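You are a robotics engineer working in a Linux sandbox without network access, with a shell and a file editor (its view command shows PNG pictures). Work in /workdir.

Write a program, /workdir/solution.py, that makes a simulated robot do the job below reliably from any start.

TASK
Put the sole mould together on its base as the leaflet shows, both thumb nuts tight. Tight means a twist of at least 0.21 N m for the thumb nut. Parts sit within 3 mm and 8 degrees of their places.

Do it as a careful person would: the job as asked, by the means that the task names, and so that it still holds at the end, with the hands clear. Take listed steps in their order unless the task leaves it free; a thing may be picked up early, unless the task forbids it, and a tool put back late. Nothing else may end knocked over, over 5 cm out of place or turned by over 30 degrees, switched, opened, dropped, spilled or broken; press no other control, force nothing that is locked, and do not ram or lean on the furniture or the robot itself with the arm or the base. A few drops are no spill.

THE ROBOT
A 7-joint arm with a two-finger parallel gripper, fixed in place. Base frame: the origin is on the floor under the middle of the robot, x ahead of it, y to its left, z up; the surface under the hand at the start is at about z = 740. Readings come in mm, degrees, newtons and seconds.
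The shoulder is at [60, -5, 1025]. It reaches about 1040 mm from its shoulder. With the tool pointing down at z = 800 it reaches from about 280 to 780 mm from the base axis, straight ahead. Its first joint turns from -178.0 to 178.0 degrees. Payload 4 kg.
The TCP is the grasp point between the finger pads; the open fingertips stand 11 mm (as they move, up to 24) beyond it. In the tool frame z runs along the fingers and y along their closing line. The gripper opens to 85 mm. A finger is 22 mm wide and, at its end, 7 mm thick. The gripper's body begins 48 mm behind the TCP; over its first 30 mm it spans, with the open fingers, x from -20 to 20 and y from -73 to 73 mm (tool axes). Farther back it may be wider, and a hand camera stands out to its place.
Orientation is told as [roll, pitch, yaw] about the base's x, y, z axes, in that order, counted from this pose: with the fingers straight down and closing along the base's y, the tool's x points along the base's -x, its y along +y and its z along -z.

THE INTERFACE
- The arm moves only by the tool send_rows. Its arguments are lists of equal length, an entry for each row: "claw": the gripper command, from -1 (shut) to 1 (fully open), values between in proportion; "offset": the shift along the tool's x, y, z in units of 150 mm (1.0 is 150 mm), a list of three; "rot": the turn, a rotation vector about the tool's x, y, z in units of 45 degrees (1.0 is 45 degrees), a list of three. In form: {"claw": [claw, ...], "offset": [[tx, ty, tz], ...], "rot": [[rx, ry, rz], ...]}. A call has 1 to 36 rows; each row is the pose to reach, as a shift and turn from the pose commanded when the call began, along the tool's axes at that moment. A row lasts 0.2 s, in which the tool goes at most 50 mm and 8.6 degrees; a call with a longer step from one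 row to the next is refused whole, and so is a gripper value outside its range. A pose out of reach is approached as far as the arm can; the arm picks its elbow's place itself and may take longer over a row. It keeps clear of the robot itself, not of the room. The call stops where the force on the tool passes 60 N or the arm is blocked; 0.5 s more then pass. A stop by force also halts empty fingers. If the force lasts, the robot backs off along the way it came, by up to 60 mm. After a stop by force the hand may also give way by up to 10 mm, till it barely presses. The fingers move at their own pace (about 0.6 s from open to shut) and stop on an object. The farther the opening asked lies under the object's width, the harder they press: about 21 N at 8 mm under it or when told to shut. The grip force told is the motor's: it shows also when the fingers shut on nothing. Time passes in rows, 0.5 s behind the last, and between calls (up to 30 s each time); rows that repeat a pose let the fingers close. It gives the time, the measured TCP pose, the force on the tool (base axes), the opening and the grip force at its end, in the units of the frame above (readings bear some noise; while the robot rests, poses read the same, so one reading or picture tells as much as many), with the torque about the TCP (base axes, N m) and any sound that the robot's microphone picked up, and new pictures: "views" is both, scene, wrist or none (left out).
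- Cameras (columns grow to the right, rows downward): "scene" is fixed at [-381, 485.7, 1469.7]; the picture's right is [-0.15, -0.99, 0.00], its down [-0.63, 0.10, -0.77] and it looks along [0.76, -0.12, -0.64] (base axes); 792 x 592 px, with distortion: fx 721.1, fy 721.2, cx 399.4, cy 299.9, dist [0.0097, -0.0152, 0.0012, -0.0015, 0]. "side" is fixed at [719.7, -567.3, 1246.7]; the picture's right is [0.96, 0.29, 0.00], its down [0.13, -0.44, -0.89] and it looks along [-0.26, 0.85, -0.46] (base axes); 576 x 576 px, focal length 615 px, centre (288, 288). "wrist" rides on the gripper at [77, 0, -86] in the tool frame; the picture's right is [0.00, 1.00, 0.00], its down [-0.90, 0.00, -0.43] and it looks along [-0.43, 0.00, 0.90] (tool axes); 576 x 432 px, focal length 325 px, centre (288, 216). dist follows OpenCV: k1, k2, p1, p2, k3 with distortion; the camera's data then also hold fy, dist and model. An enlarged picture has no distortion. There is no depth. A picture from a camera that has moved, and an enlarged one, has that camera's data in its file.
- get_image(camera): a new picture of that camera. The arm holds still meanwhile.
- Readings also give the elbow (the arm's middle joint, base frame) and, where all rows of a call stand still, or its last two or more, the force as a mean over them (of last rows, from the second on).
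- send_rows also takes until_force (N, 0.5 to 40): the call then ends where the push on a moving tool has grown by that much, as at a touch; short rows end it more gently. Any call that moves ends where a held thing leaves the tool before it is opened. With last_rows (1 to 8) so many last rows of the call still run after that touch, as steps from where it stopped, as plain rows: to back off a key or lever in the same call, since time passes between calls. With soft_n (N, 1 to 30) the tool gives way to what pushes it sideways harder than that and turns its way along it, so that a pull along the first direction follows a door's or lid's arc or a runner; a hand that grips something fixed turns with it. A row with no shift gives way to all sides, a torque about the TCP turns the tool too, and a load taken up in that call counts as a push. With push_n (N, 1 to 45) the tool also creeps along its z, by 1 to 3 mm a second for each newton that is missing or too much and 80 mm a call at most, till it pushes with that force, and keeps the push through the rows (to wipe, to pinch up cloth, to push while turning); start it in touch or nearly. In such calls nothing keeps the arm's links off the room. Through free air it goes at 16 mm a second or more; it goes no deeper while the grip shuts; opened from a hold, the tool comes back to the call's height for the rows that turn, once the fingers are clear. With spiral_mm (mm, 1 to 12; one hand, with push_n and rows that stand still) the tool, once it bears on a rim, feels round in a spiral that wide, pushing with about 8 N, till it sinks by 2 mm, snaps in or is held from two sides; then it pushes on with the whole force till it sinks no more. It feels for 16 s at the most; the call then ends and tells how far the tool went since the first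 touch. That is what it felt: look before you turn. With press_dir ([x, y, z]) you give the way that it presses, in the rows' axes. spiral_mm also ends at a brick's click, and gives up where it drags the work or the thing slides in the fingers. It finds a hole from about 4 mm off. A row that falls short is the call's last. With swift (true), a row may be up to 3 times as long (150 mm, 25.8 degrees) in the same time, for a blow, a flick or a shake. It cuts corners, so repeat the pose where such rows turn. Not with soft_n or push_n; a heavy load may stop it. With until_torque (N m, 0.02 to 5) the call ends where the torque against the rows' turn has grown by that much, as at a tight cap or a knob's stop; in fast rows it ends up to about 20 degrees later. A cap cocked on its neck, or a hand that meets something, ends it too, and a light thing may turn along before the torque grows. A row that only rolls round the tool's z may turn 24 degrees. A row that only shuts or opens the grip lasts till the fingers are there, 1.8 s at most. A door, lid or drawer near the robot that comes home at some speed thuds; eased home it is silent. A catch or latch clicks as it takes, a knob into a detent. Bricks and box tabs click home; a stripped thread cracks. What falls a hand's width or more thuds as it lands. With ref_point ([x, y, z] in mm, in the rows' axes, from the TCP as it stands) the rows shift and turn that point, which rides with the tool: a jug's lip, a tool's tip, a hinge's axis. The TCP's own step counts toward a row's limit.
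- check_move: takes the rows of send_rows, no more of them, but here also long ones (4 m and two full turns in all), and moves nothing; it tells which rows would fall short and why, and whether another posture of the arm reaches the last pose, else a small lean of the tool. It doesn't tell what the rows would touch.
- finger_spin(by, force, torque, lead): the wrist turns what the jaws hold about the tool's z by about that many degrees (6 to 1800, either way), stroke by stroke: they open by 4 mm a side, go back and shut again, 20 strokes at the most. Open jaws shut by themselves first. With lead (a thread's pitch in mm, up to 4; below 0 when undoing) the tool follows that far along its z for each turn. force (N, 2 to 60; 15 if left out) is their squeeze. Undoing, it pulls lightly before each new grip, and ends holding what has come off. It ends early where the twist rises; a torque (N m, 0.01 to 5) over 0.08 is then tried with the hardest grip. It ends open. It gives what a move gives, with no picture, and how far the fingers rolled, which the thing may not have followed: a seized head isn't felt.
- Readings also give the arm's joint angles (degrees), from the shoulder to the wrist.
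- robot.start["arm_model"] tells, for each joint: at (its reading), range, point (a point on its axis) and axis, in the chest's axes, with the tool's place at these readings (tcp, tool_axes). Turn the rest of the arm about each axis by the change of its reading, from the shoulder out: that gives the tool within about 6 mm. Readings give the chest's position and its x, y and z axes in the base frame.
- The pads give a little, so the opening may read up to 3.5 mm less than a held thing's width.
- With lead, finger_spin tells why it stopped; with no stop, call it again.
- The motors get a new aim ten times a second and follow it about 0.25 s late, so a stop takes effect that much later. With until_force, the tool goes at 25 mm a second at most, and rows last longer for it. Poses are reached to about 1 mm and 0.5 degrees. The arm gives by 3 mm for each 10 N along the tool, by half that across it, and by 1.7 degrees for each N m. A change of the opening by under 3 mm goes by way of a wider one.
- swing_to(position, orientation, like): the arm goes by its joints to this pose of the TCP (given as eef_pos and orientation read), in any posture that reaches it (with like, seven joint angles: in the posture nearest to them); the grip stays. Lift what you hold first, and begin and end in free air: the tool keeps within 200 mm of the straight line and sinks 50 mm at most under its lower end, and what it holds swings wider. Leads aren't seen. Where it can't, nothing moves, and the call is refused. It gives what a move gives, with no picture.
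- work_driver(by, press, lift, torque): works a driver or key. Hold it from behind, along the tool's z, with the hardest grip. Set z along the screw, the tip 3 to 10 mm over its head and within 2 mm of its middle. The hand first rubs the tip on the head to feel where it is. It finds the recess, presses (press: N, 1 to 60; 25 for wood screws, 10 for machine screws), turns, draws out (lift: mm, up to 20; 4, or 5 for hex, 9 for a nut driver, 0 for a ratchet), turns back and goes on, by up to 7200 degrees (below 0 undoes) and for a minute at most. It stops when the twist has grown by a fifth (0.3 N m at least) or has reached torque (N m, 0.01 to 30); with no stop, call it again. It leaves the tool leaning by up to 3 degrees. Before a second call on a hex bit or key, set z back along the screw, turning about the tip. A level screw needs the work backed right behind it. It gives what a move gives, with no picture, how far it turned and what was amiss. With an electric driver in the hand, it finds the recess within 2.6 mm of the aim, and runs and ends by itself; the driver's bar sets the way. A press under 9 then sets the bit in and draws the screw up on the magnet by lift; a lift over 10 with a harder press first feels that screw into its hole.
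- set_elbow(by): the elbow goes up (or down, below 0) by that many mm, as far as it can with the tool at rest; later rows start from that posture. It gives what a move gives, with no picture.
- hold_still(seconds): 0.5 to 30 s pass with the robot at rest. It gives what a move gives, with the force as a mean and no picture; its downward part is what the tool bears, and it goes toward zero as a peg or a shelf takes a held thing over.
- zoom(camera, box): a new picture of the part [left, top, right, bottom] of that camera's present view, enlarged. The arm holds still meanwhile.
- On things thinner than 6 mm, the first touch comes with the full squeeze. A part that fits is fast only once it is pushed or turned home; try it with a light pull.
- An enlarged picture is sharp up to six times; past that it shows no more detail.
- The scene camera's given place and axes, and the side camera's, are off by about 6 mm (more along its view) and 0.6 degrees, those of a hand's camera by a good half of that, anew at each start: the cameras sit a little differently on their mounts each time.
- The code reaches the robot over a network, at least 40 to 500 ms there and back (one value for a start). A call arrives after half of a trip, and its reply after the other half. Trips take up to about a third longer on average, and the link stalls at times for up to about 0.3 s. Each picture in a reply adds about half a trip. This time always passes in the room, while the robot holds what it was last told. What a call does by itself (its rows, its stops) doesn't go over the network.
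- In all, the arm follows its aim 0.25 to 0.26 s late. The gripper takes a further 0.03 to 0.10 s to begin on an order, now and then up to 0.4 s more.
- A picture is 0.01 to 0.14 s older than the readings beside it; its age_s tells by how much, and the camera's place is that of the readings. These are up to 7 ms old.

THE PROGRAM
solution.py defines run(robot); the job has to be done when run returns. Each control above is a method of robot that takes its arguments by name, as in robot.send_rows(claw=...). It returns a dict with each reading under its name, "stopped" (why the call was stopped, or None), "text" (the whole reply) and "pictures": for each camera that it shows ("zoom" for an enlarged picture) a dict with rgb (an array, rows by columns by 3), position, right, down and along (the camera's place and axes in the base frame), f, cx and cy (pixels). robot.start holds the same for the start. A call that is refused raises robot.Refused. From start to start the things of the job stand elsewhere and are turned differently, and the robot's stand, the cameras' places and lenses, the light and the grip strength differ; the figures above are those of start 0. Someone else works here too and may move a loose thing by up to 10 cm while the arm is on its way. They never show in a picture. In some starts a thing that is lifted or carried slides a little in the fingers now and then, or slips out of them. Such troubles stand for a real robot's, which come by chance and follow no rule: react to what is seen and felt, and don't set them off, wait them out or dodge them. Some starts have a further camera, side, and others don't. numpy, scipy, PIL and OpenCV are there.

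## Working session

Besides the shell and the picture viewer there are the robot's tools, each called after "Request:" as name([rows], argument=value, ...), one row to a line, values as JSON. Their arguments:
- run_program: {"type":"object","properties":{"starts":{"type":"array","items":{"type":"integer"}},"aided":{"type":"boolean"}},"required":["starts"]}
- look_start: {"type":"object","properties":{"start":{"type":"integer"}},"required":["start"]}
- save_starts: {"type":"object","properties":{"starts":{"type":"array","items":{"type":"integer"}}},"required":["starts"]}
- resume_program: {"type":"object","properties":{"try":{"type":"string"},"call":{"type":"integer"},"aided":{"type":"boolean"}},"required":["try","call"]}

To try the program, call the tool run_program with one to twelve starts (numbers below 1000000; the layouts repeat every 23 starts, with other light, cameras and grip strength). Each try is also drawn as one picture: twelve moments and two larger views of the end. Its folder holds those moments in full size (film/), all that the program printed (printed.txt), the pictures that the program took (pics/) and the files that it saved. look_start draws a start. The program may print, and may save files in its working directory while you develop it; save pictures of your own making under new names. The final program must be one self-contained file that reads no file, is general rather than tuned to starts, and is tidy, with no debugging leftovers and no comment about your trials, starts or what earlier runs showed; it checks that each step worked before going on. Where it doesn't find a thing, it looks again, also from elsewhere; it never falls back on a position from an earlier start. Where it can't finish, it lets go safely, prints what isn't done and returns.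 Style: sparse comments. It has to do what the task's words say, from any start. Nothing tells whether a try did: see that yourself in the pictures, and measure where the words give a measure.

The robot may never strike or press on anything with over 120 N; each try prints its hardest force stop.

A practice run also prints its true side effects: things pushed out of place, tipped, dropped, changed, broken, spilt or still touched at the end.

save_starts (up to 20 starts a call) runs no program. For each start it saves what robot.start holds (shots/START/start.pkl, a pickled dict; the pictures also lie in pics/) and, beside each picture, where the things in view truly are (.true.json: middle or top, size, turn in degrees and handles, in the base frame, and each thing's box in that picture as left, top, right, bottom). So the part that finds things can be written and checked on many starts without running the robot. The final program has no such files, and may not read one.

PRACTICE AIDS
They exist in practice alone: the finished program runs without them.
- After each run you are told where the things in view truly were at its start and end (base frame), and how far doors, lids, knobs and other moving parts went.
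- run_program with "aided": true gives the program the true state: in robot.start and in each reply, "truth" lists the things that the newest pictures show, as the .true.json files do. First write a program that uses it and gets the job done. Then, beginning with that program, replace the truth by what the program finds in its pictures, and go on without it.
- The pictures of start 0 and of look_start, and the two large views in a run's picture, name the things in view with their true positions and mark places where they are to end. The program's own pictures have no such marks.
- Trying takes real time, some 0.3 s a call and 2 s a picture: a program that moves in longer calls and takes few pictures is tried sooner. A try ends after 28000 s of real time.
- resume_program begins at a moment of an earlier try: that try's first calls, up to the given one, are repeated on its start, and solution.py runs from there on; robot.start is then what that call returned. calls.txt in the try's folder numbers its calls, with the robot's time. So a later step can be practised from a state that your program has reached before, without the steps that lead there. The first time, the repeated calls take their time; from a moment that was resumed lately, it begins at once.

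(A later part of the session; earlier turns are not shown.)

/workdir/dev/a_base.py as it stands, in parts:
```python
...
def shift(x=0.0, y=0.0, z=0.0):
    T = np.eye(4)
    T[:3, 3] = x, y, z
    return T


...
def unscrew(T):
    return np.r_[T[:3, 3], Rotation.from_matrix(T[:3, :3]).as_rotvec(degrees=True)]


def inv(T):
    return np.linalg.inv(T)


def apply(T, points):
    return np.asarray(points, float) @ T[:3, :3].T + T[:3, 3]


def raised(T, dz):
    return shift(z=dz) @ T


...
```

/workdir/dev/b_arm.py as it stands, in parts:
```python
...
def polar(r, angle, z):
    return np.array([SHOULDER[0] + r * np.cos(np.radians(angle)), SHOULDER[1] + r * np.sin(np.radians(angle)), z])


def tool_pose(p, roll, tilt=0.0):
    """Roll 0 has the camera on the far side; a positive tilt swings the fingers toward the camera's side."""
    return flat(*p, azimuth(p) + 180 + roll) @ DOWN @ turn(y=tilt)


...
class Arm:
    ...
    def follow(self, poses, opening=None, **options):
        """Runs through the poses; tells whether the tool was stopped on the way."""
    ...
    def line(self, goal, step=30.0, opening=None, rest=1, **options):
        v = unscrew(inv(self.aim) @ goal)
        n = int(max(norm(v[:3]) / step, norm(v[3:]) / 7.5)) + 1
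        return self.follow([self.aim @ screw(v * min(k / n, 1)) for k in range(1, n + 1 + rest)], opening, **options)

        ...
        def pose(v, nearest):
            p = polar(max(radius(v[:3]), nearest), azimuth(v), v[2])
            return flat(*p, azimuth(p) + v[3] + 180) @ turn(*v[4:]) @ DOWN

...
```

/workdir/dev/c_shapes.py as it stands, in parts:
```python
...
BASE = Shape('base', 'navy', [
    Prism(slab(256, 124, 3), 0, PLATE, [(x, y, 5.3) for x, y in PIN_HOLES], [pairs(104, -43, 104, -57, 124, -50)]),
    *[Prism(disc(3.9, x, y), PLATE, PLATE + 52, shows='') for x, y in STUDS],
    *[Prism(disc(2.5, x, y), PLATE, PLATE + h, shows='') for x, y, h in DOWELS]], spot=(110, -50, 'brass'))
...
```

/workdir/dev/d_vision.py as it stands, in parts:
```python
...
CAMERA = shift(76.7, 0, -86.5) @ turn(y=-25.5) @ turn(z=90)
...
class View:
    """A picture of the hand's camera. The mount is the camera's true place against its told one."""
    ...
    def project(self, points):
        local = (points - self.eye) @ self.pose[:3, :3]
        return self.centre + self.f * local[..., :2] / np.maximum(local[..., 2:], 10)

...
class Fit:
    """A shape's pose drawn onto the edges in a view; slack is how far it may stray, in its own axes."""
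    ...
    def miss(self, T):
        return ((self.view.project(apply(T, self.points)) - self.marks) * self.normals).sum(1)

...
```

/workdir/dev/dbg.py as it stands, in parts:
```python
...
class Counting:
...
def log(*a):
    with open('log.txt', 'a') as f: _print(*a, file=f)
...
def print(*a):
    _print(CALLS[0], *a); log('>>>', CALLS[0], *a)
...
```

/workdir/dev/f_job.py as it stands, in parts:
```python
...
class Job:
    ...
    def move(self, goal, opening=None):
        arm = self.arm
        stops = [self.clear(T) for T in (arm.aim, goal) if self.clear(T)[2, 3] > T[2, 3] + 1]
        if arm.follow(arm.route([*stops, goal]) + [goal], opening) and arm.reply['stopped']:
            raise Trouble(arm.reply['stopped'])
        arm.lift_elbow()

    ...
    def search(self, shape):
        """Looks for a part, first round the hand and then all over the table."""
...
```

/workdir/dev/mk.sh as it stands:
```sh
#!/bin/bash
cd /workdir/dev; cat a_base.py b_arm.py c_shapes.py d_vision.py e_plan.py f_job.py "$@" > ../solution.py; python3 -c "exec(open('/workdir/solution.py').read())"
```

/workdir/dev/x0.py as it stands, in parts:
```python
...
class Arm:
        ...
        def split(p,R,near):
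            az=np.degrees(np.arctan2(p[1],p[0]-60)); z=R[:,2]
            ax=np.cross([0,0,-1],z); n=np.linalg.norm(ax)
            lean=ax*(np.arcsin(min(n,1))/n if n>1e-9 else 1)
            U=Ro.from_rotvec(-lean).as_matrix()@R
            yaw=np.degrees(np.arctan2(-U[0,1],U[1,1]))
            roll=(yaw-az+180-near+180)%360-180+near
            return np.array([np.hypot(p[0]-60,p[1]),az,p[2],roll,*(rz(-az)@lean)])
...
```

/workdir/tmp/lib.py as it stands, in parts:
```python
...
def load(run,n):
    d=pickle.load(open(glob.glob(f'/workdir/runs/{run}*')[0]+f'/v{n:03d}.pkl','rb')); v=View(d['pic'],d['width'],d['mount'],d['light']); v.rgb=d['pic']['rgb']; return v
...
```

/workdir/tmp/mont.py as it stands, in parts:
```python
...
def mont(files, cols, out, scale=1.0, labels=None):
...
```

```bash
cd /workdir; cut -c1-200 runs/015_start2/log.txt | grep -v "track\|plan\|grip  " | sed -n '/== 17/,$p' | cut -c1-150 | tail -42; cat > tmp/anom.py <<'E'
import sys,re,glob
def nums(s): return [float(x) for x in re.findall(r'-?\d+\.?\d*',s)]
for d in sys.argv[1:]:
    print('#####',d)
    step=''; shown=True
    for l in open(d+'/log.txt'):
        l=l.rstrip(); w=l.split(); show=False
        if l.startswith('=='): step=l; shown=False; continue
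        if l.startswith(('    !','>>>','mount')): show='torque grew' not in l and 'it sank' not in l
        elif len(w)>1:
            k=w[1]; br=re.findall(r'\[([^\]]*)\]',l)
            q=float(re.search(r' q(\d\.\d+)',l).group(1)) if re.search(r' q(\d\.\d+)',l) else 1
            if k=='held': v=nums(br[0]); show=q<(0.4 if 'pin' in l else 0.7) or max(map(abs,v[:3]))>1.8 or max(map(abs,v[3:]))>2.5
            elif k=='placed': v=nums(br[0]); show=q<0.55 or max(map(abs,v[:3]))>2.2
            elif k=='track': v=nums(br[0]); show=(q<0.6 and ' s0.0' not in l) or (max(map(abs,v[:2]))>1.6 and q>0.6)
            elif k=='seen': v=nums(br[0]); show=max(map(abs,v[:2]))>3
            elif k=='down': show=abs(nums(br[0])[2])>1.8
            elif k=='grip': show=max(map(abs,nums(br[0])))>2.3
            elif k=='plan': show=float(w[3])>5 or 'RELAY' in l
            elif k=='stock': show='[]' not in l
            elif k in('turned','twist'): show=False
            else: show=True
        if show:
            if not shown: print(step); shown=True
            print(re.sub(r'  +',' ',l.replace('; the commanded pose is now the measured one',''))[:170])
E
python3 tmp/anom.py runs/015_start{1,4,19}
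```

```text
430 held    v81 thumb nut q0.96 s0.73 [-0.2 -0.7  0.6 -1.1  0.2 -0. ] F [-0.1 -0.5 -1. ] [1. 1. 1.] w 27.7
433 down    err [0.7 1.6 7.6] [-0.1  0.4  0. ] F [ 0.5 -0.1 -0.1] w 27.7 43.9 t 784.0
435 down    err [0.6 1.6 4.2] [-0.   0.5  0. ] F [-0.7 -4.3  9.4] w 27.7 43.7 t 786.3
436 spiral  err [ 1.2 -1.4  4.1] [ 3.   3.3 -0.3] F [-3.3  6.2  4.7] w 27.7 44.0 t 803.0
437 down    err [ 1.2 -1.   1.3] [ 2.9  3.4 -0.3] F [-5.4  2.8 12.5] w 27.7 43.8 t 804.2
442 placed  v82 thumb nut q0.77 s1.00 [-1.3 -0.6  6.6 -0.4 -1.5 -0. ]
442 stroke  1.0 180 0.0 84.67840128411319
448 turned  err [-0.1 -0.2  1. ] [ 0.2 -0.2  0.3] F [-0.3  0.7  4. ] w 27.4 44.1 t 826.6 turned 180 twist -0.0 [0.04, 0.05, 0.0] [72.8, 59.3, 20.9, 50
454 turned  err [-0.5  0.2  1.1] [-0.1 -0.1  0.1] F [ 0.  -0.5  3.3] w 27.1 44.0 t 839.0 turned 180 twist -0.03 [0.01, -0.01, -0.03] [55.3, 62.1, -28.
460 turned  err [-0.3  0.3  1.1] [0.1 0.1 0.4] F [-1.3 -0.2  4. ] w 26.6 43.7 t 852.0 turned 180 twist 0.04 [0.05, -0.02, 0.04] [53.9, 62.8, -33.4, 49
466 turned  err [-0.1  0.1  1.4] [0.2 0.  0.2] F [-0.7 -0.9  4. ] w 25.4 43.6 t 865.0 turned 180 twist 0.0 [0.01, 0.03, 0.0] [52.5, 63.8, -38.0, 49.3,
472 turned  err [-0.4  0.6  1.2] [ 0.  -0.1  0.5] F [-1.3 -0.2  3.2] w 25.6 44.1 t 878.1 turned 180 twist -0.009 [-0.01, 0.07, -0.01] [51.1, 65.5, -43
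478 turned  err [-0.4 -0.1  1. ] [ 0.1 -0.1  0.1] F [0.2 0.3 3.2] w 25.4 43.3 t 891.4 turned 180 twist 0.02 [0.04, -0.03, 0.02] [50.0, 66.3, -47.5, 49
484 turned  err [-0.2  0.   0.4] [ 0.1 -0.2  0.5] F [ 1.2 -0.7  3.6] w 25.6 43.6 t 904.6 turned 181 twist -0.01 [0.0, 0.02, -0.01] [48.6, 68.1, -53.4,
490 turned  err [ 0.  -0.3  0.4] [-0.  -0.3 -0. ] F [0.4 1.7 1.9] w 25.7 44.0 t 917.6 turned 180 twist -0.01 [0.07, 0.01, -0.01] [47.6, 69.8, -58.6, 4
496 turned  err [-0.3  0.   1. ] [ 0.2 -0.2  0.3] F [0.5 1.6 3.2] w 26.1 43.8 t 930.8 turned 180 twist 0.05 [0.02, 0.02, 0.05] [46.7, 71.6, -64.5, 49.
502 turned  err [ 0.2  0.  -1.3] [ 0.1 -0.1  0.1] F [0.  0.7 0.8] w 25.5 44.1 t 943.8 turned 180 twist 0.01 [0.06, 0.04, 0.01] [46.2, 73.3, -68.5, 48.
508 turned  err [ 0.4  0.2 -0.9] [0.  0.  0.1] F [1.  2.9 0.7] w 25.6 43.9 t 956.9 turned 180 twist 0.031 [0.06, 0.03, 0.03] [45.7, 75.6, -75.0, 48.8,
514 turned  err [ 0.2  0.2 -1.3] [ 0.2  0.1 -0.1] F [-0.9  0.4 -0.5] w 25.6 44.0 t 970.7 turned 180 twist -0.03 [-0.04, 0.01, -0.03] [45.4, 77.3, -79.
520 turned  err [-0.1  0.4 -1.3] [ 0.1 -0.1  0.3] F [-0.2  4.7 -0.1] w 25.4 44.1 t 983.9 turned 180 twist -0.01 [-0.11, -0.04, -0.01] [45.2, 78.2, -81
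526 turned  err [-0.3  0.5 -1.6] [ 0.2 -0.1  0.4] F [1.4 2.8 0.1] w 25.8 43.6 t 997.0 turned 180 twist 0.028 [0.04, 0.02, 0.03] [45.1, 79.0, -83.6, 49
532 turned  err [ 0.   0.3 -1.4] [ 0.2 -0.1  0.2] F [0.5 3.4 0.3] w 25.6 43.9 t 1010.5 turned 180 twist 0.05 [0.06, 0.0, 0.05] [45.0, 79.3, -84.3, 49.
538 turned  err [ 0.3 -0.1 -1.4] [0.1 0.1 0.1] F [1.8 3.6 2.3] w 25.7 44.0 t 1023.6 turned 180 twist 0.041 [0.07, 0.0, 0.04] [45.2, 80.5, -87.3, 49.1,
544 turned  err [ 0.1  0.  -1.7] [ 0.2 -0.  -0. ] F [1.4 3.3 0.4] w 25.8 43.7 t 1038.7 turned 180 twist 0.06 [0.19, -0.06, 0.06] [45.1, 80.9, -88.0, 4
550 turned  err [-0.1  0.3 -1.2] [ 0.2 -0.  -0. ] F [0.7 4.5 0.8] w 25.5 44.0 t 1052.2 turned 180 twist 0.059 [-0.04, 0.01, 0.06] [45.0, 81.1, -88.6, 
556 turned  err [-0.1  0.3 -1.7] [-0.1 -0.2  0.1] F [ 1.1  2.6 -0.9] w 25.5 43.7 t 1066.2 turned 180 twist 0.099 [0.0, 0.02, 0.1] [45.1, 81.1, -88.3, 
562 turned  err [ 0.2  0.2 -1.6] [ 0.  -0.1  0.2] F [1.  2.3 0.3] w 25.5 43.9 t 1080.7 turned 180 twist 0.18 [-0.04, -0.16, 0.18] [45.1, 81.3, -88.6, 
566 placed  v83 thumb nut q0.90 s1.00 [   0.6   -0.    -6.3    0.     0.  -135.1]
568 twist   [0.04, -0.03, 0.16] [ 0.3  0.2 -0.1] -3.699999999999998 43.9
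569 twist   [-0.02, -0.08, 0.17] [2.3 3.7 0.6] -7.699999999999992 44.0
570 twist   [0.0, -0.06, 0.28] [-0.4 -0.3  0.3] -11.499999999999996 43.8
571 twist   [-0.08, -0.1, 0.18] [0.5 3.8 1.1] -15.6 43.6
572 twist   [-0.01, -0.01, 0.23] [-0.4  2.6  0.4] -19.500000000000004 43.9
573 twist   [-0.1, -0.18, 0.17] [ 0.7  3.7 -0.1] -23.499999999999993 43.9
576 placed  v84 thumb nut q0.92 s1.00 [   1.1    0.3   -6.2    0.    -0.  -135.1]
578 twist   [-0.04, 0.05, 0.15] [ 1.7  3.3 -0.5] -3.799476401091492 43.5
579 twist   [-0.04, 0.03, 0.18] [ 1.4  2.8 -0.2] -7.399476401091489 44.0
580 twist   [0.0, 0.06, 0.21] [1.6 3.9 0.3] -11.499476401091492 44.1
581 twist   [-0.06, 0.09, 0.14] [ 1.1  3.6 -0.4] -15.699476401091502 43.5
582 twist   [0.05, 0.07, 0.22] [ 1.   2.4 -0.5] -19.59965093344073 43.5
583 twist   [-0.01, 0.16, 0.13] [3.8 2.9 0. ] -23.599825466321622 44.0
>>> 586 done 1419
##### runs/015_start1
mount [ 1.2 1.9 -7.4 0.3 0.3 -0.8] base [483.8 538.7 741.6 0. 0. -21.9]
== 1 heel insert 67
 53 down err [ 1.5 1.4 17.6] [ 0.3 -0.1 0. ] F [0. 0.2 0.5] w 38.2 28.9 t 107.5
 55 down err [ 1.2 1.7 17.3] [0.3 0. 0. ] F [-0.1 0.1 0.2] w 38.2 28.9 t 110.2
 56 spiral err [-1.3 -0. -1.9] [0.1 0.9 0.1] F [ 0.2 -1.1 -0.3] w 38.2 29.0 t 115.5
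 57 down err [-1.3 0.2 -1.9] [0.1 0.8 0.1] F [-0.7 -1.4 3.5] w 38.2 28.7 t 116.6
== 2 toe insert 87
 71 down err [0.8 2.4 8.5] [0.3 0.1 0. ] F [ 0.4 -0.2 -0.4] w 53.3 28.8 t 145.3
 73 down err [1.5 3.5 8. ] [0.6 0.2 0. ] F [-1.1 -0.1 0.4] w 53.3 28.4 t 148.1
 74 spiral err [-0.7 3.3 7.6] [1.1 0.3 1.1] F [ 0.8 -1.3 7.3] w 53.3 28.7 t 165.4
 80 placed v23 toe insert q0.31 s1.00 [ 0.6 -0.8 -3.8 -0.4 -0.1 -0.1]
== 3 ball insert 120
 89 down err [-0.4 2.1 10.6] [ 0. -0.1 0.2] F [-1. -0.3 -0.5] w 54.5 28.7 t 192.9
 91 down err [-0.7 2.7 9.6] [ 0.1 -0.1 0.2] F [ 0.6 -0.2 1.1] w 54.5 29.3 t 195.7
 92 spiral err [-0.5 2.2 10. ] [-0.3 0.1 -2.6] F [-2.4 0.7 8. ] w 54.5 28.8 t 213.1
 93 down err [-0.1 2.2 8.5] [-0.4 -0.5 -2.1] F [ 0.3 0.1 -1.3] w 54.5 28.8 t 214.6
 95 held v26 ball insert q0.65 s0.75 [-0.4 0.1 0.7 -0.4 -2.2 2.1] F [ 0.5 -0.6 -0.4] [-1. -2. -1.] w 54.5
 95 slid v26 ball insert q1.00 s0.74 [ 2. 0.2 2.9 1.3 -19.4 0.7]
 ! 96 send_rows None ['out of reach, approached as far as the arm can: row 4 (row 4: joint 4 at its end (1 is at the shoulder); short by 2.0 mm and 5.0 degrees)']
 97 down err [-2.3 1. 14.7] [ 0.1 -5.5 -0.2] F [-1.9 -0.3 1.2] w 54.5 29.2 t 224.2
 99 down err [-3. 1.8 14. ] [ 0.1 -5.5 -0.2] F [-0.8 -0.6 0.5] w 54.5 28.9 t 226.9
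100 spiral err [-2.1 2.3 8.6] [-0.1 -6.5 -1.4] F [ 1.6 -0.2 9.1] w 54.5 28.8 t 244.3
101 down err [-2. 1.9 7.3] [-0.2 -6.5 -1.4] F [-1.1 -0.1 -1. ] w 54.5 28.9 t 245.9
 ! 102 send_rows None ['out of reach, approached as far as the arm can: row 3 (row 3: joint 4 at its end (1 is at the shoulder); short by 3.0 mm and 5.0 degrees)']
103 held v27 ball insert q0.96 s0.75 [ 0.8 -0.2 3.3 0.3 -4.9 -0.6] F [ 0.6 -0.3 0.4] [3. 2. 1.] w 54.5
 ! 104 send_rows None ['out of reach, approached as far as the arm can: row 1 (row 1: joint 4 at its end (1 is at the shoulder); short by 2.0 mm and 4.0 degrees)']
105 down err [-2.8 1.1 4.8] [-0.4 -9.3 -0.3] F [ 0.1 -2.4 10. ] w 54.5 28.5 t 253.3
107 down err [-2.7 1.1 4.7] [-0.4 -9.4 -0.1] F [-1.5 -3.5 20.1] w 54.5 28.2 t 255.8
 ! 108 send_rows None ['out of reach, approached as far as the arm can: row 3 (row 3: joint 4 at its end (1 is at the shoulder); short by 0.0 mm and 0.0 degrees)']
108 spiral err [-3. 0.4 6.4] [-2.7 -9.1 -2.7] F [-2.1 -1.3 7.3] w 54.5 28.4 t 272.8
109 down err [-3.5 0.4 6.5] [-2.4 -9.1 -3.1] F [ 0.3 -1.4 1. ] w 54.5 28.4 t 274.5
>>> 109 Trying again: the ball insert does not go in.
110 setdown 10.82773779073257 [424.7 405. 741.6 0. 0. 150. ]
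137 down err [0.6 0.4 9. ] [0.2 0.5 0.2] F [ 0.3 -0.4 0.7] w 54.8 28.9 t 330.8
139 down err [0.9 1.3 9. ] [0.2 0.5 0.2] F [-0.7 0.2 0.1] w 54.8 29.0 t 333.5
140 spiral err [-2.5 -1.5 3.8] [ 2.6 0.4 -0.7] F [3.5 2.6 4.2] w 54.8 28.7 t 350.9
== 4 heel core 280
155 down err [1.7 0.8 6. ] [-0.1 -0.1 -0.2] F [-0.7 0.4 0. ] w 19.9 29.1 t 380.2
157 down err [2.2 1.3 5.9] [ 0.2 -0.1 -0.2] F [0.2 0. 1.1] w 19.9 28.6 t 383.1
158 spiral err [-0.8 -0.2 -1. ] [ 0.3 0.1 -0.1] F [ 0.3 -0.5 1.1] w 19.9 29.0 t 390.3
164 placed v37 heel core q0.82 s1.00 [0.5 0.2 3.3 0.1 0.8 0.7]
== 8 guide pin 356
215 slid v48 guide pin q1.00 s0.78 [ -0.7 -6.5 -5.5 -13.4 -1.1 0.1]
217 down err [-0.1 0.3 8.8] [ 0.2 -0. -0. ] F [-0.1 -0.2 0. ] w 9.9 28.7 t 503.0
219 down err [0.6 0.6 8.8] [ 0.4 -0.2 -0.1] F [-0.1 -1.2 1.3] w 9.9 28.6 t 505.8
220 spiral err [ 2.1 -4.1 -0.9] [0.5 0.2 0.4] F [-0.9 -0.1 0.4] w 9.7 28.4 t 518.7
== 9 guide pin 387
228 seen v50 guide pin [ 0.9 -4.4 1.6] [660.4 201. 745.6]
235 down err [ 0.9 1.1 26.5] [0.1 0.5 0.2] F [-0.4 -0.2 0.9] w 10.0 28.8 t 545.4
237 down err [ 2.5 2.3 25.7] [-0.3 0.6 0.2] F [-1.3 -0.7 0.8] w 10.0 29.2 t 548.4
238 spiral err [ 8. 3.8 11.9] [-1.2 0.9 -0.7] F [ 0.8 -0.4 0.6] w 10.0 28.6 t 555.8
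239 down err [ 9.8 5.7 10.1] [-1.4 1.4 -0.7] F [-0.1 -0.6 0.4] w 9.6 29.3 t 557.6
241 held v52 guide pin q0.25 s0.70 [ 0.4 0.8 0.1 -0.4 0.2 -0. ] F [-0.4 0.6 -0.1] [ 2. -1. 4.] w 9.6
241 slid v52 guide pin q1.00 s0.70 [ 1.5 -9.5 -5.1 -7.1 -1.1 0.2]
 ! 242 send_rows None ['out of reach, approached as far as the arm can: row 2 (row 2: joint 4 at its end (1 is at the shoulder); short by 1.0 mm and 3.0 degrees)']
243 down err [ 2.8 4. 12. ] [ 0.4 4.7 -0.1] F [-0.1 0.3 0.5] w 9.6 28.8 t 567.7
245 down err [4.7 6.7 6.9] [ 0.3 5.3 -0. ] F [2. 2.5 9.6] w 9.6 29.1 t 570.6
246 spiral err [ 7.5 0.2 -13.1] [-0.1 3.4 -0.4] F [0.3 0.4 0.1] w 9.6 28.3 t 577.8
247 down err [ 8.4 0.3 -4.9] [-0. 3.5 -0.4] F [-0.4 0.2 -1.4] w 9.6 28.7 t 579.2
252 placed v53 guide pin q0.17 s1.00 [ 2.6 0.8 -0.5 0.2 -2.2 -0. ]
== 11 red side frame 466
266 plan cost 17.73 w34.7 tilt 16 lean 14 open 50.7 RELAY
>>> 266 Trying again: the red side frame is out of reach.
274 plan cost 17.73 w34.7 tilt 16 lean 14 open 50.7 RELAY
>>> 274 Trying again: the red side frame is out of reach.
281 plan cost 17.73 w34.7 tilt 16 lean 14 open 50.7 RELAY
>>> 281 Trying again: the red side frame is out of reach.
288 plan cost 17.73 w34.7 tilt 16 lean 14 open 50.7 RELAY
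>>> 288 Trying again: the red side frame is out of reach.
295 plan cost 17.73 w34.7 tilt 16 lean 14 open 50.7 RELAY
>>> 295 Trying again: the red side frame is out of reach.
302 plan cost 17.73 w34.7 tilt 16 lean 14 open 50.7 RELAY
>>> 302 Trying again: the red side frame is out of reach.
>>> 309 STUCK 11 the red side frame could not be put in
##### runs/015_start4
mount [-0.7 -2.8 -6.9 0. 0.2 -1. ] base [ 228.2 -487.3 740.3 -0. -0. -136.3]
== 0 waist insert 62
 36 grip err [-0.1 1.2 2.5] [-0. 0.1 0.2] F [-1.3 0.2 0. ] w 36.5 22.8 t 80.7
== 2 toe insert 96
 70 down err [ 1.3 -1. 8.6] [-0. -0.1 0. ] F [ 0. -0.4 0.2] w 53.3 22.5 t 145.9
 72 down err [ 1.9 -2. 5.3] [ 0.5 -0.2 -0.2] F [-0.2 0.8 -0.5] w 53.3 22.8 t 148.5
 73 spiral err [ 1.5 1.9 -1.8] [ 1.8 -0.1 -2.2] F [-2. -1.7 7.8] w 53.3 22.9 t 165.8
 74 down err [ 2.2 1.9 -2.8] [ 1.4 -0.1 -2.9] F [-1.8 0.7 9.2] w 53.3 22.8 t 166.9
 79 placed v23 toe insert q0.31 s1.00 [ 0. -0.8 0.4 1.7 5.2 -4.1]
== 3 ball insert 125
 88 down err [ 0.6 2. 11.2] [ 0.1 0.1 -0.1] F [0.5 0.6 1.1] w 54.5 22.8 t 192.9
 90 down err [ 0.8 1.7 11.1] [ 0. 0.1 -0.2] F [0.5 1.3 0.8] w 54.5 22.6 t 195.4
 91 spiral err [1.6 1.5 7.7] [-0.8 -0. 1.1] F [-0.8 0. 8.5] w 54.5 22.8 t 212.7
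 97 placed v26 ball insert q0.29 s1.00 [-1. 0. 8. 0.1 -1.4 -0.9]
== 4 heel core 161
106 down err [-2.1 -0.6 6.9] [ 0.1 -0.3 -0.2] F [-0.1 0.1 0.3] w 20.2 22.6 t 238.4
108 down err [-0.3 -1.4 6.9] [ 0.3 -0.3 -0.2] F [-0.4 0.3 0.2] w 20.2 23.0 t 241.2
109 spiral err [ 0.4 0.7 -0.2] [ 0.2 0.1 -0.1] F [-0.9 -0.9 -0.4] w 20.2 22.8 t 246.0
== 5 size plug 187
120 grip err [ 0.4 -2. 3.6] [0. 0. 0.] F [ 0.2 -0.1 0.7] w 11.5 22.6 t 263.5
123 held v31 size plug q0.81 s0.60 [-2.5 -0. -0.3 0.9 -0.2 -0. ] F [ 1. -0.3 -1. ] [3. 1. 3.] w 11.5
131 placed v32 size plug q1.00 s1.00 [ 0.1 -0.6 -3. -1.1 0.2 0. ]
== 7 guide pin 216
152 slid v37 guide pin q0.89 s0.78 [-0.2 -2.6 -3. -6.3 -1.1 0. ]
154 down err [ 0.4 -0.1 11.2] [-0. -0. -0.1] F [-0.9 0.3 0. ] w 10.1 22.6 t 325.5
156 down err [ 0.3 -0.2 10. ] [-0. -0. -0.1] F [ 0.2 -0.2 -0.1] w 10.1 22.9 t 328.0
157 spiral err [-0.2 -1.3 -5.7] [-0.8 0.6 -0.3] F [-0.5 1.6 0.2] w 10.1 23.2 t 334.4
158 down err [-0.3 -1.3 -5.4] [-0.8 0.6 -0.3] F [ 0. 0.1 -1.9] w 10.1 22.5 t 335.5
== 8 guide pin 241
170 slid v40 guide pin q1.00 s0.78 [ 0. -6.9 -2.2 -12. -0.5 0.1]
172 down err [-2.6 0.1 10.8] [ 0. 0.1 -0. ] F [-0.6 0. -0.9] w 10.3 22.6 t 360.6
174 down err [-3.4 -0.3 8.1] [ 0. 0.1 -0. ] F [-0.3 -0.1 -0.6] w 10.3 23.2 t 363.2
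175 spiral err [ -7.7 -1.3 -19.7] [-1.2 -2.5 -3.7] F [-0.6 0.4 0.3] w 9.5 22.7 t 379.5
176 down err [-7.8 -1.5 -4.4] [-1.1 -2.5 -3.7] F [ 0.1 -0.1 -1.5] w 9.5 23.0 t 381.3
181 placed v41 guide pin q0.22 s1.00 [-1.9 1.1 1. -0.7 1.8 0. ]
== 10 blue side frame 287
204 down err [ 0.3 0.2 23.3] [ 0. -0.1 0.1] F [ 1. -0.5 -0.3] w 20.0 22.9 t 429.3
206 down err [ 0.7 -0.6 22.3] [0. 0.1 0.1] F [ 0. 0.1 -3.3] w 20.0 23.0 t 431.9
207 spiral err [-1.6 2.2 5.1] [ 0.6 -0.2 1.4] F [5.4 2.6 4.3] w 20.0 23.1 t 450.0
208 down err [-1.7 1.9 4. ] [ 0.7 -0.2 1.1] F [ 0.4 0.3 -3.1] w 19.4 22.8 t 451.3
210 held v47 blue side frame q0.50 s0.70 [ 1.4 0.1 -0.2 0.9 -0.9 -0.1] F [ 0.5 0.2 -4.6] [-2. 6. -2.] w 19.4
210 slid v47 blue side frame q0.90 s0.72 [-0.4 0.5 1. 1.3 -3.5 0.2]
212 down err [0.8 0.3 5.7] [ 0.4 -0.1 -0.3] F [-1.4 -0.2 -2.4] w 19.4 23.0 t 460.3
214 down err [ 0.9 -0. 5.5] [ 0.2 -0.1 -0.6] F [-0.5 -0.3 -2.7] w 20.0 22.9 t 462.8
215 spiral err [1.7 2.7 5.1] [ 0.9 0.4 -1.5] F [-2.5 -3.1 4.2] w 19.5 23.0 t 480.1
216 down err [1.3 2.9 5.1] [ 1.2 0.5 -1.1] F [ 0.5 -0.5 -1.5] w 20.0 23.2 t 481.4
218 held v48 blue side frame q0.97 s0.73 [ 0.9 0.1 0.7 0.3 -3. -0.4] F [ 0.9 -0.6 -2.3] [-1. 5. 1.] w 20.0
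220 down err [0.5 0.6 5.9] [ 0.6 -0.1 -0.1] F [ 0.9 0.3 -1.3] w 19.8 22.4 t 488.2
222 down err [ 0.9 -0.1 5.9] [ 1.1 -0.1 -0.3] F [-0.1 0.8 -1.5] w 19.8 22.6 t 490.8
223 spiral err [0.1 2.8 4.8] [ 2.1 -0.6 -0.8] F [ 0.8 -1.6 5.7] w 19.8 22.7 t 508.1
224 down err [0. 2.8 4.8] [ 2.2 -0.8 -0.6] F [-0.3 0.2 -2.5] w 19.8 22.6 t 509.5
>>> 224 Trying again: the blue side frame does not go in.
225 setdown 0.2 [ 448.5 -206.6 740.3 0. 0. 0. ]
227 held v49 blue side frame q0.27 s0.76 [-0.2 0. 0. -0.3 -1.1 -0.5] F [-0.2 -0.6 -2.6] [-3. -3. 3.] w 19.8
227 slid v49 blue side frame q0.99 s0.76 [ 0.7 0.1 -0.5 -0.3 -4. -0. ]
248 down err [-0.2 -0.4 5.7] [ 0.1 0. -0.2] F [ 0.2 0.3 -1.5] w 19.8 22.6 t 559.4
250 down err [ 0.4 -0.5 5.5] [ 0.1 0. -0.2] F [ 0.9 0.5 -2. ] w 19.8 23.0 t 561.9
251 spiral err [-2.6 3. 4.6] [ 0.7 0.2 -0. ] F [ 0.6 -2.3 6.3] w 20.0 22.7 t 579.1
252 down err [-2.1 2.9 3.2] [0.9 0.2 0.7] F [-0.1 -0.1 -3.9] w 19.6 22.7 t 580.4
254 held v55 blue side frame q0.96 s0.71 [ 0.4 0.2 2.1 0.5 -3.2 -0.2] F [-0.5 -0.3 -3. ] [-2. 3. -3.] w 19.6
256 down err [-0.7 -1.9 10.3] [ 0. -0.1 0.1] F [ 0.2 -0.4 -2.4] w 19.6 22.9 t 587.0
258 down err [-0.2 -1.3 10.5] [ 0.1 -0.1 0.1] F [-0.6 -0.6 -2.1] w 19.6 22.4 t 589.5
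259 spiral err [ 0.5 -0.7 5.5] [ 0. -0.7 0.3] F [ 0.3 -0.1 -1.2] w 19.6 22.7 t 603.6
260 down err [ 0.6 -0.8 5.2] [ 0.3 -0.7 0. ] F [ 0.1 0.6 -1.9] w 19.6 22.6 t 604.9
262 held v56 blue side frame q0.66 s0.71 [-0.4 0.8 1.2 1.7 -1.6 0.2] F [ 0.9 -0.7 -3.1] [0. 9. 0.] w 19.6
262 slid v56 blue side frame q0.94 s0.78 [ 0.7 0. -0.9 0.4 -3.6 0.4]
264 down err [0.2 0.5 4.8] [ 0.5 0.1 -0.3] F [-0.1 0.1 -2.1] w 19.6 22.9 t 613.8
266 down err [0.3 0.2 4.6] [ 0.7 0.1 -0.6] F [ 0.3 0.6 -2.5] w 19.6 23.0 t 616.3
267 spiral err [1.1 2.9 4.2] [ 0.9 -0.2 1.1] F [-6.2 -0.1 5.5] w 19.6 22.9 t 633.6
268 down err [2. 1.8 3.9] [ 0.7 -0.2 0.1] F [-1.1 0. -2.6] w 19.6 22.9 t 634.9
>>> 268 Trying again: the blue side frame does not go in.
269 setdown 0.2 [ 448.5 -206.6 740.3 0. 0. 0. ]
271 held v57 blue side frame q0.61 s0.74 [ 0.3 0.9 2.3 1.4 -1.4 -0.5] F [ 0.2 -0.8 -3.8] [-2. -6. 2.] w 19.6
271 slid v57 blue side frame q0.98 s0.76 [ 1.2 0.3 0.6 0.4 -3. -0.3]
288 grip err [-0.3 -0.6 3.3] [ 0.1 -0.1 -0.1] F [0.8 0.8 1.5] w 20.0 22.6 t 675.2
== 11 red side frame 618
304 held v65 red side frame q0.99 s0.80 [ 0.1 -1.9 0. 0.1 0.1 0.4] F [-0.2 -0.6 -2.8] [ 6. -6. 2.] w 35.0
306 down err [-1. 0.3 14.7] [-0.2 -0. -0.2] F [ 1.1 1.2 -4. ] w 35.0 23.0 t 709.9
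308 down err [-2.5 -1.9 10.7] [-0.1 0.1 -0.1] F [ 1.3 1.6 -3.8] w 35.0 23.0 t 712.7
309 spiral err [ 1.7 -1.6 -0.4] [-1.2 0.3 -0.1] F [-0.6 -0.1 -1.9] w 35.0 23.3 t 718.2
== 12 lid 665
317 seen v67 lid [ 18.2 47.6 -21.5] [ 89.3 -871.8 740.3]
317 plan cost 15.88 w32 tilt 32 lean -7 open 48 RELAY
>>> 317 Trying again: the lid is out of reach.
324 plan cost 15.88 w32 tilt 32 lean -7 open 48 RELAY
>>> 324 Trying again: the lid is out of reach.
331 plan cost 15.88 w32 tilt 32 lean -7 open 48 RELAY
>>> 331 Trying again: the lid is out of reach.
338 plan cost 15.88 w32 tilt 32 lean -7 open 48 RELAY
>>> 338 Trying again: the lid is out of reach.
345 plan cost 15.88 w32 tilt 32 lean -7 open 48 RELAY
>>> 345 Trying again: the lid is out of reach.
352 plan cost 15.88 w32 tilt 32 lean -7 open 48 RELAY
>>> 352 Trying again: the lid is out of reach.
>>> 359 STUCK 12 the lid could not be put in
##### runs/015_start19
mount [ 0.9 3.1 -3.4 -0.1 0.2 0.8] base [486. 541.8 740.8 0. 0. 47.6]
== 3 ball insert 97
 73 plan cost 1.69 w54.7 tilt 24 lean 0 open 70.7 RELAY
 78 setdown 1.1398935966668204 [277.3 537.8 740.8 0. 0. -30. ]
== 7 guide pin 174
152 slid v39 guide pin q0.94 s0.78 [ -0.2 -6.4 -5.2 -13.4 0.8 -0.1]
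154 down err [ 0.6 -0.1 7.5] [ 0.2 -0.1 0. ] F [ 0.4 -0.7 -0.4] w 9.9 20.4 t 309.6
156 down err [1.6 0.8 5.7] [ 0.2 -0.2 -0.2] F [-0.4 -0.1 -0.7] w 9.9 20.5 t 312.6
157 spiral err [ 4. -3.5 -4.2] [-0.1 -0.7 -0.9] F [-0.7 0.5 -0.1] w 9.8 21.2 t 323.6
158 down err [ 4. -3.6 -3.9] [-0.2 -0.8 -0.9] F [-0.6 -0.1 1.8] w 9.8 20.5 t 324.8
163 track v40 base q0.45 s0.30 [ 0. -0.9 -0. -0. 0. -0.1]
== 8 guide pin 203
170 held v42 guide pin q0.67 s0.65 [ 0.7 1.9 0. 1.8 -0.1 -0. ] F [-0.4 0.2 -0.1] [ 1. -3. -1.] w 9.6
170 slid v42 guide pin q0.87 s0.65 [-0.2 12.3 0. 13. 0.7 0.1]
170 track v42 base q0.99 s0.54 [ 1.2 2.5 0. 0. -0. 0.1]
172 down err [ 1.5 1.2 13.4] [0.1 0.4 0.2] F [-0.3 -0.3 1. ] w 9.6 20.8 t 354.6
174 down err [ 2.3 2.5 13.2] [-0.1 0.7 0.1] F [0.2 0.2 1. ] w 9.6 20.7 t 357.6
175 spiral err [ 6.1 1.7 11.9] [ 0.1 1.6 -0.1] F [0.8 1.1 8. ] w 9.6 20.4 t 375.2
176 down err [ 8.6 3.7 10.2] [ 0.2 2.4 -0. ] F [-0.6 -0.2 -0.2] w 9.6 20.9 t 377.2
180 down err [1.7 2. 3.2] [0.2 0.3 0.2] F [-1.2 -2.3 7.9] w 9.6 20.8 t 386.5
182 down err [1.8 2.3 3.1] [0.5 0.6 0.2] F [-1.5 -2.4 14.6] w 9.6 20.5 t 389.2
183 spiral err [ -1.6 -0.7 -11.7] [0.7 1. 0.3] F [ 0.6 -1. 1.6] w 9.6 20.9 t 396.3
184 down err [-1.8 -1.1 -4.6] [0.8 0.9 0.3] F [ 0.3 0.6 -0.5] w 9.6 21.2 t 397.7
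== 9 guide pin 262
196 held v46 guide pin q0.69 s0.70 [ 0.2 2. -0. 2.2 -0.3 -0. ] F [ 0.4 -0.1 -0.2] [-4. 2. -1.] w 10.1
196 slid v46 guide pin q0.88 s0.70 [ 0.1 11.5 -0.1 12.5 -0.1 -0. ]
198 down err [ 2.6 2.5 12.4] [ 0.1 1.1 -0. ] F [-0.4 0.3 -1.3] w 10.1 20.4 t 428.2
200 down err [ 4.7 5.3 11.8] [0. 2. 0.1] F [ 0.1 -0.9 0.6] w 10.1 20.3 t 431.3
201 spiral err [ 7.9 3.5 11. ] [0.3 3.2 0.2] F [1.2 1.8 6.2] w 10.1 21.0 t 448.7
202 down err [9.3 4.9 3.4] [0.3 3.4 0.1] F [-0.4 0.4 14.2] w 10.1 21.0 t 450.6
204 held v47 guide pin q1.00 s0.74 [ 0.1 -2. -0. 1. 0. -0. ] F [-0.1 -0.3 -0.7] [ 0. 3. -2.] w 10.1
206 down err [1.3 2.7 3.5] [ 0.2 0.5 -0. ] F [-0.5 -1.1 7. ] w 10.1 20.4 t 459.5
208 down err [1.7 2.9 3.4] [0.5 0.8 0.1] F [-1.2 -1.7 13.9] w 10.1 20.8 t 462.2
209 spiral err [ 2.7 -0.9 -11.3] [0.9 1.1 0.1] F [-0.7 1. -0.7] w 10.1 20.7 t 468.8
210 down err [ 2.9 -0.8 -4.6] [0.9 1. 0.1] F [-0.5 0.2 0.1] w 10.1 20.4 t 470.3
== 10 blue side frame 318
215 plan cost 1.19 w19.2 tilt 16 lean 0 open 35.2 RELAY
220 setdown 0.9617241965880878 [260.9 618.2 740.8 0. 0. 180. ]
 ! 235 send_rows stopped in row 8: the held thing left the tool []
>>> 235 Trying again: the part slipped out of the fingers.
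250 track v56 base q0.98 s0.34 [ 0.7 -1.8 -0. -0. 0. 0.1]
== 11 red side frame 364
 ! 263 send_rows stopped in row 15: the held thing left the tool []
>>> 263 Trying again: the part slipped out of the fingers.
== 13 sprue bush 420
304 seen v68 sprue bush [ 3.2 -1.6 -0. ] [389.5 377.3 740.8]
== 14 washer 446
 ! 324 send_rows stopped in row 7: the held thing left the tool []
>>> 324 Trying again: the part slipped out of the fingers.
== 15 washer 513
353 grip err [0.9 2. 2.4] [ 0. 0.1 -0.3] F [-1.4 1.6 5.1] w 0.3 11.4 t 747.5
>>> 354 Trying again: the fingers missed the washer.
364 seen v82 washer [3.1 2.7 2.1] [591. 190.4 768.1]
>>> 368 Trying again: the fingers missed the washer.
376 stock v86 missing ['washer']
382 stock v89 missing ['washer']
402 stock v99 missing ['washer']
422 stock v109 missing ['washer']
>>> 422 STUCK 15 the washer was not found
```

```bash
cd /workdir; for s in 1 4; do grep "track\|held\|placed" runs/015_start$s/log.txt | head -24 | cut -c1-110; done; cd tmp; cat > c1.py <<'E'
from lib import *
import json
run=sys.argv[1]
D=glob.glob(f'/workdir/runs/{run}')[0]
st=pickle.load(open(D+'/state0.pkl','rb')); base=st['things'][0][1]; M=st['mount']
n0=[f['n'] for f in pickle.load(open(D+'/fits.pkl','rb'))][0]-1
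ims=[]
for n in range(n0-5,n0):
    v=load(run.split('/')[0],n) if False else None
    d=pickle.load(open(D+f'/v{n:03d}.pkl','rb')); v=View(d['pic'],d['width'],M,d['light']); v.rgb=d['pic']['rgb']
    f=Fit(v,BASE,base,[9,9,9,2,2,2],span=2)
    print(n,{k:x for k,x in d['pic'].items() if k not in('rgb','position','right','down','along')},f.quality,f.seen,unscrew(inv(base)@f.pose), np.median(abs(f.miss(base))),np.median(abs(f.miss(f.pose))))
    im=cv2.resize(v.rgb[...,::-1],None,fx=1,fy=1)
    for u,m,nn,ok in zip(v.project(apply(base,f.points)),f.miss(base),f.normals,f.found):
        if ok: cv2.line(im,tuple(u.astype(int).tolist()),tuple((u-nn*m*20).astype(int).tolist()),(0,0,255),1)
    ims.append(im)
mont(ims,3,'m.png')
E
python3 c1.py 015_start1
```

```text
 37 held    v16 waist insert q1.00 s0.85 [-0.3 -1.7 -0.2  0.   0.4 -1.3] F [ 0.3  0.1 -0.1] [ 0. -1. -3.] w 37
 37 track   v16 base q1.00 s0.44 [ 0.3  0.1 -0.   0.  -0.  -0.1]
 44 track   v17 base q0.99 s0.71 [ 0.2  0.2 -0.   0.  -0.   0. ]
 44 placed  v17 waist insert q0.96 s1.00 [-0.6  0.2 -0.6  0.1  0.9 -0.4]
 51 held    v19 heel insert q1.00 s0.72 [-0.4 -0.5 -0.5 -0.1  0.3  0.3] F [0.7 0.6 0.3] [-2.  2.  3.] w 38.2
 51 track   v19 base q1.00 s0.29 [-0.1  0.2 -0.   0.  -0.   0. ]
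    ! 56 send_rows stopped in row 3: it sank and bears again, or is held from two sides; the commanded pose is
 62 track   v20 base q0.99 s0.51 [ 0.2  0.3 -0.   0.  -0.   0. ]
 62 placed  v20 heel insert q0.79 s1.00 [-0.7  0.1 -0.6 -0.1  0.5  0.4]
 69 held    v22 toe insert q0.96 s0.83 [ 0.1 -1.   0.4 -0.1  0.8  0.3] F [-0.1  0.7 -0.2] [3. 2. 4.] w 53.3
 69 track   v22 base q0.93 s0.80 [-0.1 -1.3 -0.   0.  -0.  -0. ]
 80 track   v23 base q0.95 s0.93 [ 0. -0. -0.  0. -0. -0.]
 80 placed  v23 toe insert q0.31 s1.00 [ 0.6 -0.8 -3.8 -0.4 -0.1 -0.1]
 87 held    v25 ball insert q0.99 s0.74 [ 0.3  0.8 -0.4  0.2 -0.8  0.1] F [ 0.3  0.1 -1.2] [1. 0. 0.] w 54.5
 87 track   v25 base q0.98 s0.41 [-0.4  0.1  0.  -0.   0.   0. ]
 95 held    v26 ball insert q0.65 s0.75 [-0.4  0.1  0.7 -0.4 -2.2  2.1] F [ 0.5 -0.6 -0.4] [-1. -2. -1.] w 54.
 95 track   v26 base q0.99 s0.41 [-0.2 -0.1 -0.  -0.   0.   0. ]
103 held    v27 ball insert q0.96 s0.75 [ 0.8 -0.2  3.3  0.3 -4.9 -0.6] F [ 0.6 -0.3  0.4] [3. 2. 1.] w 54.5
103 track   v27 base q1.00 s0.47 [ 0.3  0.6  0.  -0.   0.   0. ]
114 held    v28 ball insert q0.99 s0.74 [ 0.3  0.2  0.3  0.7  0.  -0.2] F [-0.1 -0.2 -0.8] [0. 3. 0.] w 54.5
135 held    v33 ball insert q0.94 s0.77 [-0.8 -0.3 -0.5 -0.1  0.5  0.1] F [-0.6 -0.3 -0.4] [ 0.  2. -1.] w 54.
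135 track   v33 base q0.95 s0.76 [ 0.2 -0.1 -0.   0.  -0.  -0.1]
146 track   v34 base q0.95 s0.94 [-0.2 -0.3 -0.   0.  -0.   0. ]
146 placed  v34 ball insert q0.98 s1.00 [-0.7 -0.5 -0.8 -0.  -0.1  0.2]
 38 held    v16 waist insert q0.98 s0.86 [ 0.1 -1.3  0.3  0.3  0.2 -0.6] F [ 1.2 -0.1 -0.9] [2. 3. 5.] w 36.5
 38 track   v16 base q1.00 s0.45 [-0.3  0.4  0.   0.   0.  -0. ]
 45 track   v17 base q1.00 s0.71 [ 0.3 -0.   0.   0.  -0.   0. ]
 45 placed  v17 waist insert q0.96 s1.00 [ 0.  -0.4  0.5  0.4  0.2 -0.4]
 54 held    v19 heel insert q1.00 s0.74 [-0.6  0.5 -0.5 -0.2  0.2  0.3] F [-1.   0.2 -0.4] [ 0. -1. -4.] w 38.
 54 track   v19 base q1.00 s0.34 [-0.  0.  0.  0.  0.  0.]
 61 track   v20 base q1.00 s0.51 [ 0.1  0.2  0.   0.   0.  -0. ]
 61 placed  v20 heel insert q0.87 s1.00 [ 0.2  0.2 -0.4 -0.  -0.1 -0.1]
 68 held    v22 toe insert q0.94 s0.83 [ 0.2  0.4  0.2 -0.3  0.6 -0.1] F [ 1.6  0.5 -0.5] [-4.  1.  0.] w 53.3
 68 track   v22 base q0.92 s0.80 [-0.  -0.9  0.   0.  -0.  -0. ]
 79 track   v23 base q0.93 s0.99 [ 0.3 -0.   0.   0.  -0.  -0. ]
 79 placed  v23 toe insert q0.31 s1.00 [ 0.  -0.8  0.4  1.7  5.2 -4.1]
 86 held    v25 ball insert q0.99 s0.75 [ 0.5 -0.4 -0.4  0.3 -0.5 -0. ] F [ 0.2  0.3 -1.1] [-4.  1.  1.] w 54.
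 86 track   v25 base q0.99 s0.46 [-0.   0.3  0.  -0.   0.   0. ]
 97 track   v26 base q0.99 s0.87 [-0.2  0.  -0.  -0.   0.   0. ]
 97 placed  v26 ball insert q0.29 s1.00 [-1.   0.   8.   0.1 -1.4 -0.9]
104 held    v28 heel core q1.00 s0.61 [-0.  -0.6 -0.4  0.1 -0.   0.1] F [-0.8  0.4  0. ] [-3. -2. -1.] w 20.2
104 track   v28 base q1.00 s0.41 [-0.2  0.8  0.   0.   0.   0. ]
    ! 109 send_rows stopped in row 3: it sank and bears again, or is held from two sides; the commanded pose i
115 track   v29 base q1.00 s0.50 [-0.  -0.2  0.   0.   0.   0. ]
115 placed  v29 heel core q0.92 s1.00 [-0.7 -0.3 -0.9 -0.2  0.3 -0. ]
123 held    v31 size plug q0.81 s0.60 [-2.5 -0.  -0.3  0.9 -0.2 -0. ] F [ 1.  -0.3 -1. ] [3. 1. 3.] w 11.5
123 track   v31 base q0.97 s0.61 [ 0.  -0.5  0.   0.  -0.  -0. ]
123 track   v31 waist insert q0.85 s0.86 [-0.5 -0.4 -0.  -0.   0.   0.1]
10 {'f': 324.9, 'cx': 288.0, 'cy': 216.0, 'age_s': 0.028} 0.9768595962975354 0.8088235294117647 [ 0.54 -0.29  0.22  0.23 -0.32 -0.03] 0.529446786148738 0.093022667783122
11 {'f': 324.9, 'cx': 288.0, 'cy': 216.0, 'age_s': 0.046} 0.982804929429113 0.9558823529411765 [-0.07 -0.03  0.07 -0.09  0.01 -0.02] 0.11224656377812142 0.10047667350939676
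12 {'f': 324.9, 'cx': 288.0, 'cy': 216.0, 'age_s': 0.043} 0.9709043109279871 0.8897058823529411 [-0.06 -0.19 -0.24  0.03  0.01  0.02] 0.13200609903430954 0.15109352134403015
13 {'f': 324.9, 'cx': 288.0, 'cy': 216.0, 'age_s': 0.041} 0.9756851604278074 0.8897058823529411 [ 0.01  0.01 -0.01 -0.06  0.01  0.02] 0.12428335990272785 0.12282337798007147
14 {'f': 324.9, 'cx': 288.0, 'cy': 216.0, 'age_s': 0.031} 0.9895212765957446 0.9509803921568627 [ 0.12  0.07  0.07 -0.17  0.04 -0.03] 0.13605414021784537 0.09703702661049429
```

View /workdir/tmp/m.png

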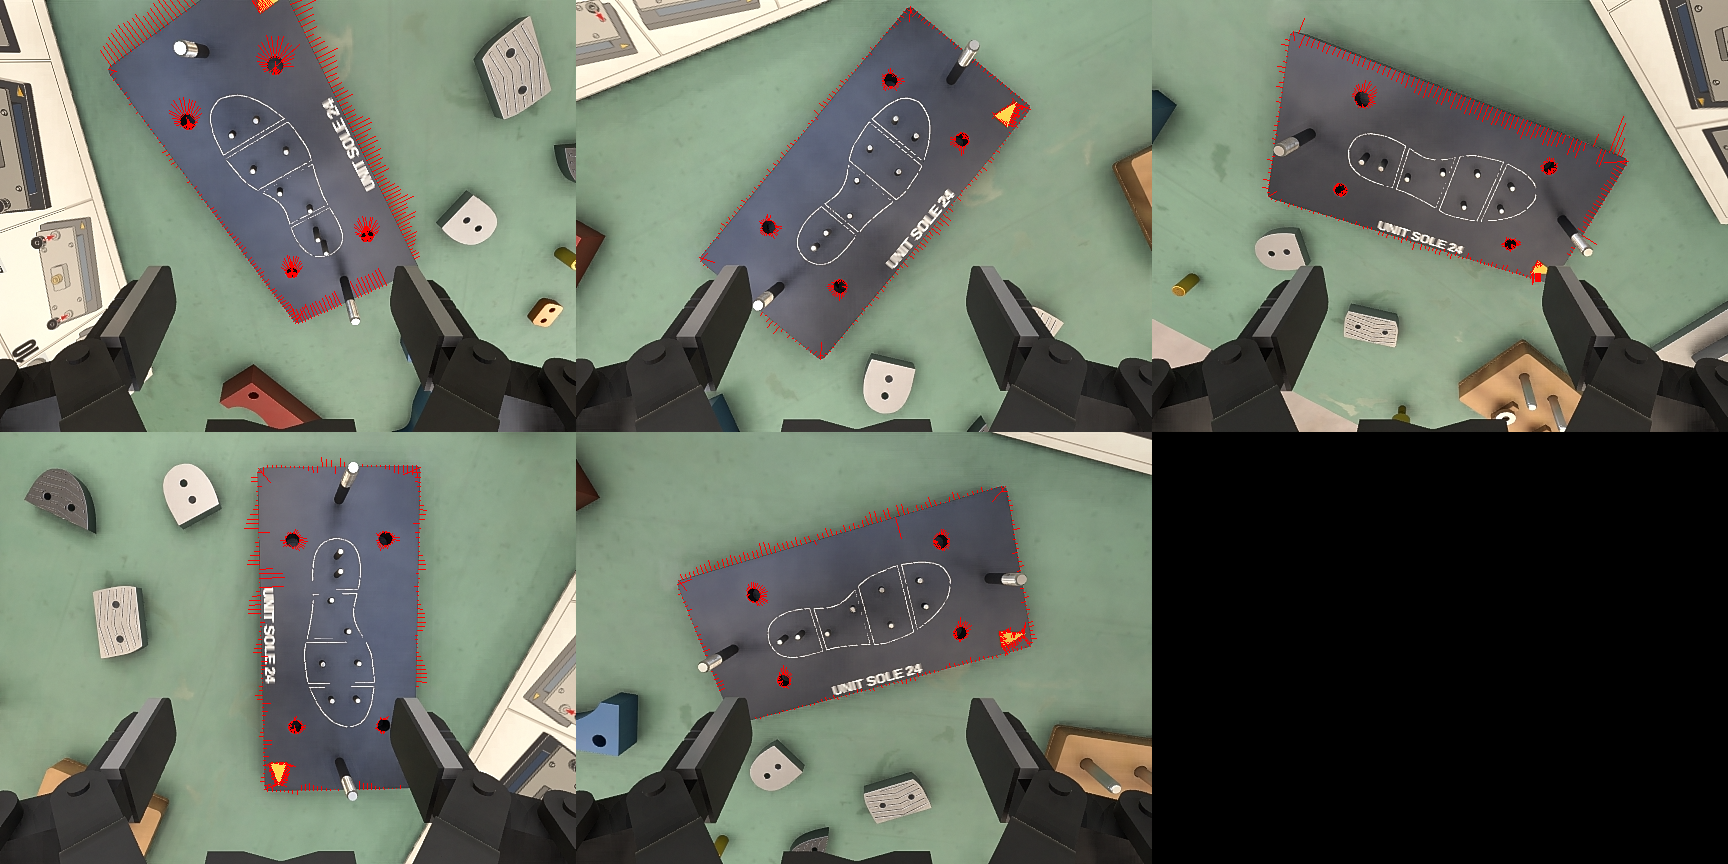

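```bash
cd /workdir/dev; cat > e6.py <<'E'
def run(robot):
    np.set_printoptions(precision=2)
    job = Job(Counting(robot)); arm = job.arm
    for r, tilt in ((680, 16), (520, 0)):
        T = tool_pose(polar(r, 45, 900), 0, tilt)
        job.move(T, 0)
        arm.blend = lambda v: None
        T = arm.aim
        def show(tag):
            log(tag, np.array(arm.pose[:3, 3] - arm.aim[:3, 3]), unscrew(inv(arm.aim) @ arm.pose)[3:])
        show('arrive')
        for k in range(3):
            p = robot.get_image(camera='wrist')['pictures']['wrist']; log('  cam', np.array(p['position']) - apply(arm.aim, CAMERA[:3, 3]))
        for k in range(3): arm.follow([T] * 2); show('still')
        for k in range(3):
            arm.line(raised(T, -3), step=1); show('down3'); arm.line(T); show('up3')
        for k in range(3):
            arm.line(raised(T, -12), step=1, until_force=3); show('down12 uf'); arm.line(T); show('up12')
        for k in range(3):
            arm.line(raised(T, -50), step=5, until_force=3); show('down50 uf'); arm.line(T); show('up50')
        for k in range(3):
            arm.line(shift(1, 0, 0) @ T); show('x+1'); arm.line(T); show('x0')
        del arm.blend
E
./mk.sh dbg.py e6.py
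```

```text
(no output)
```

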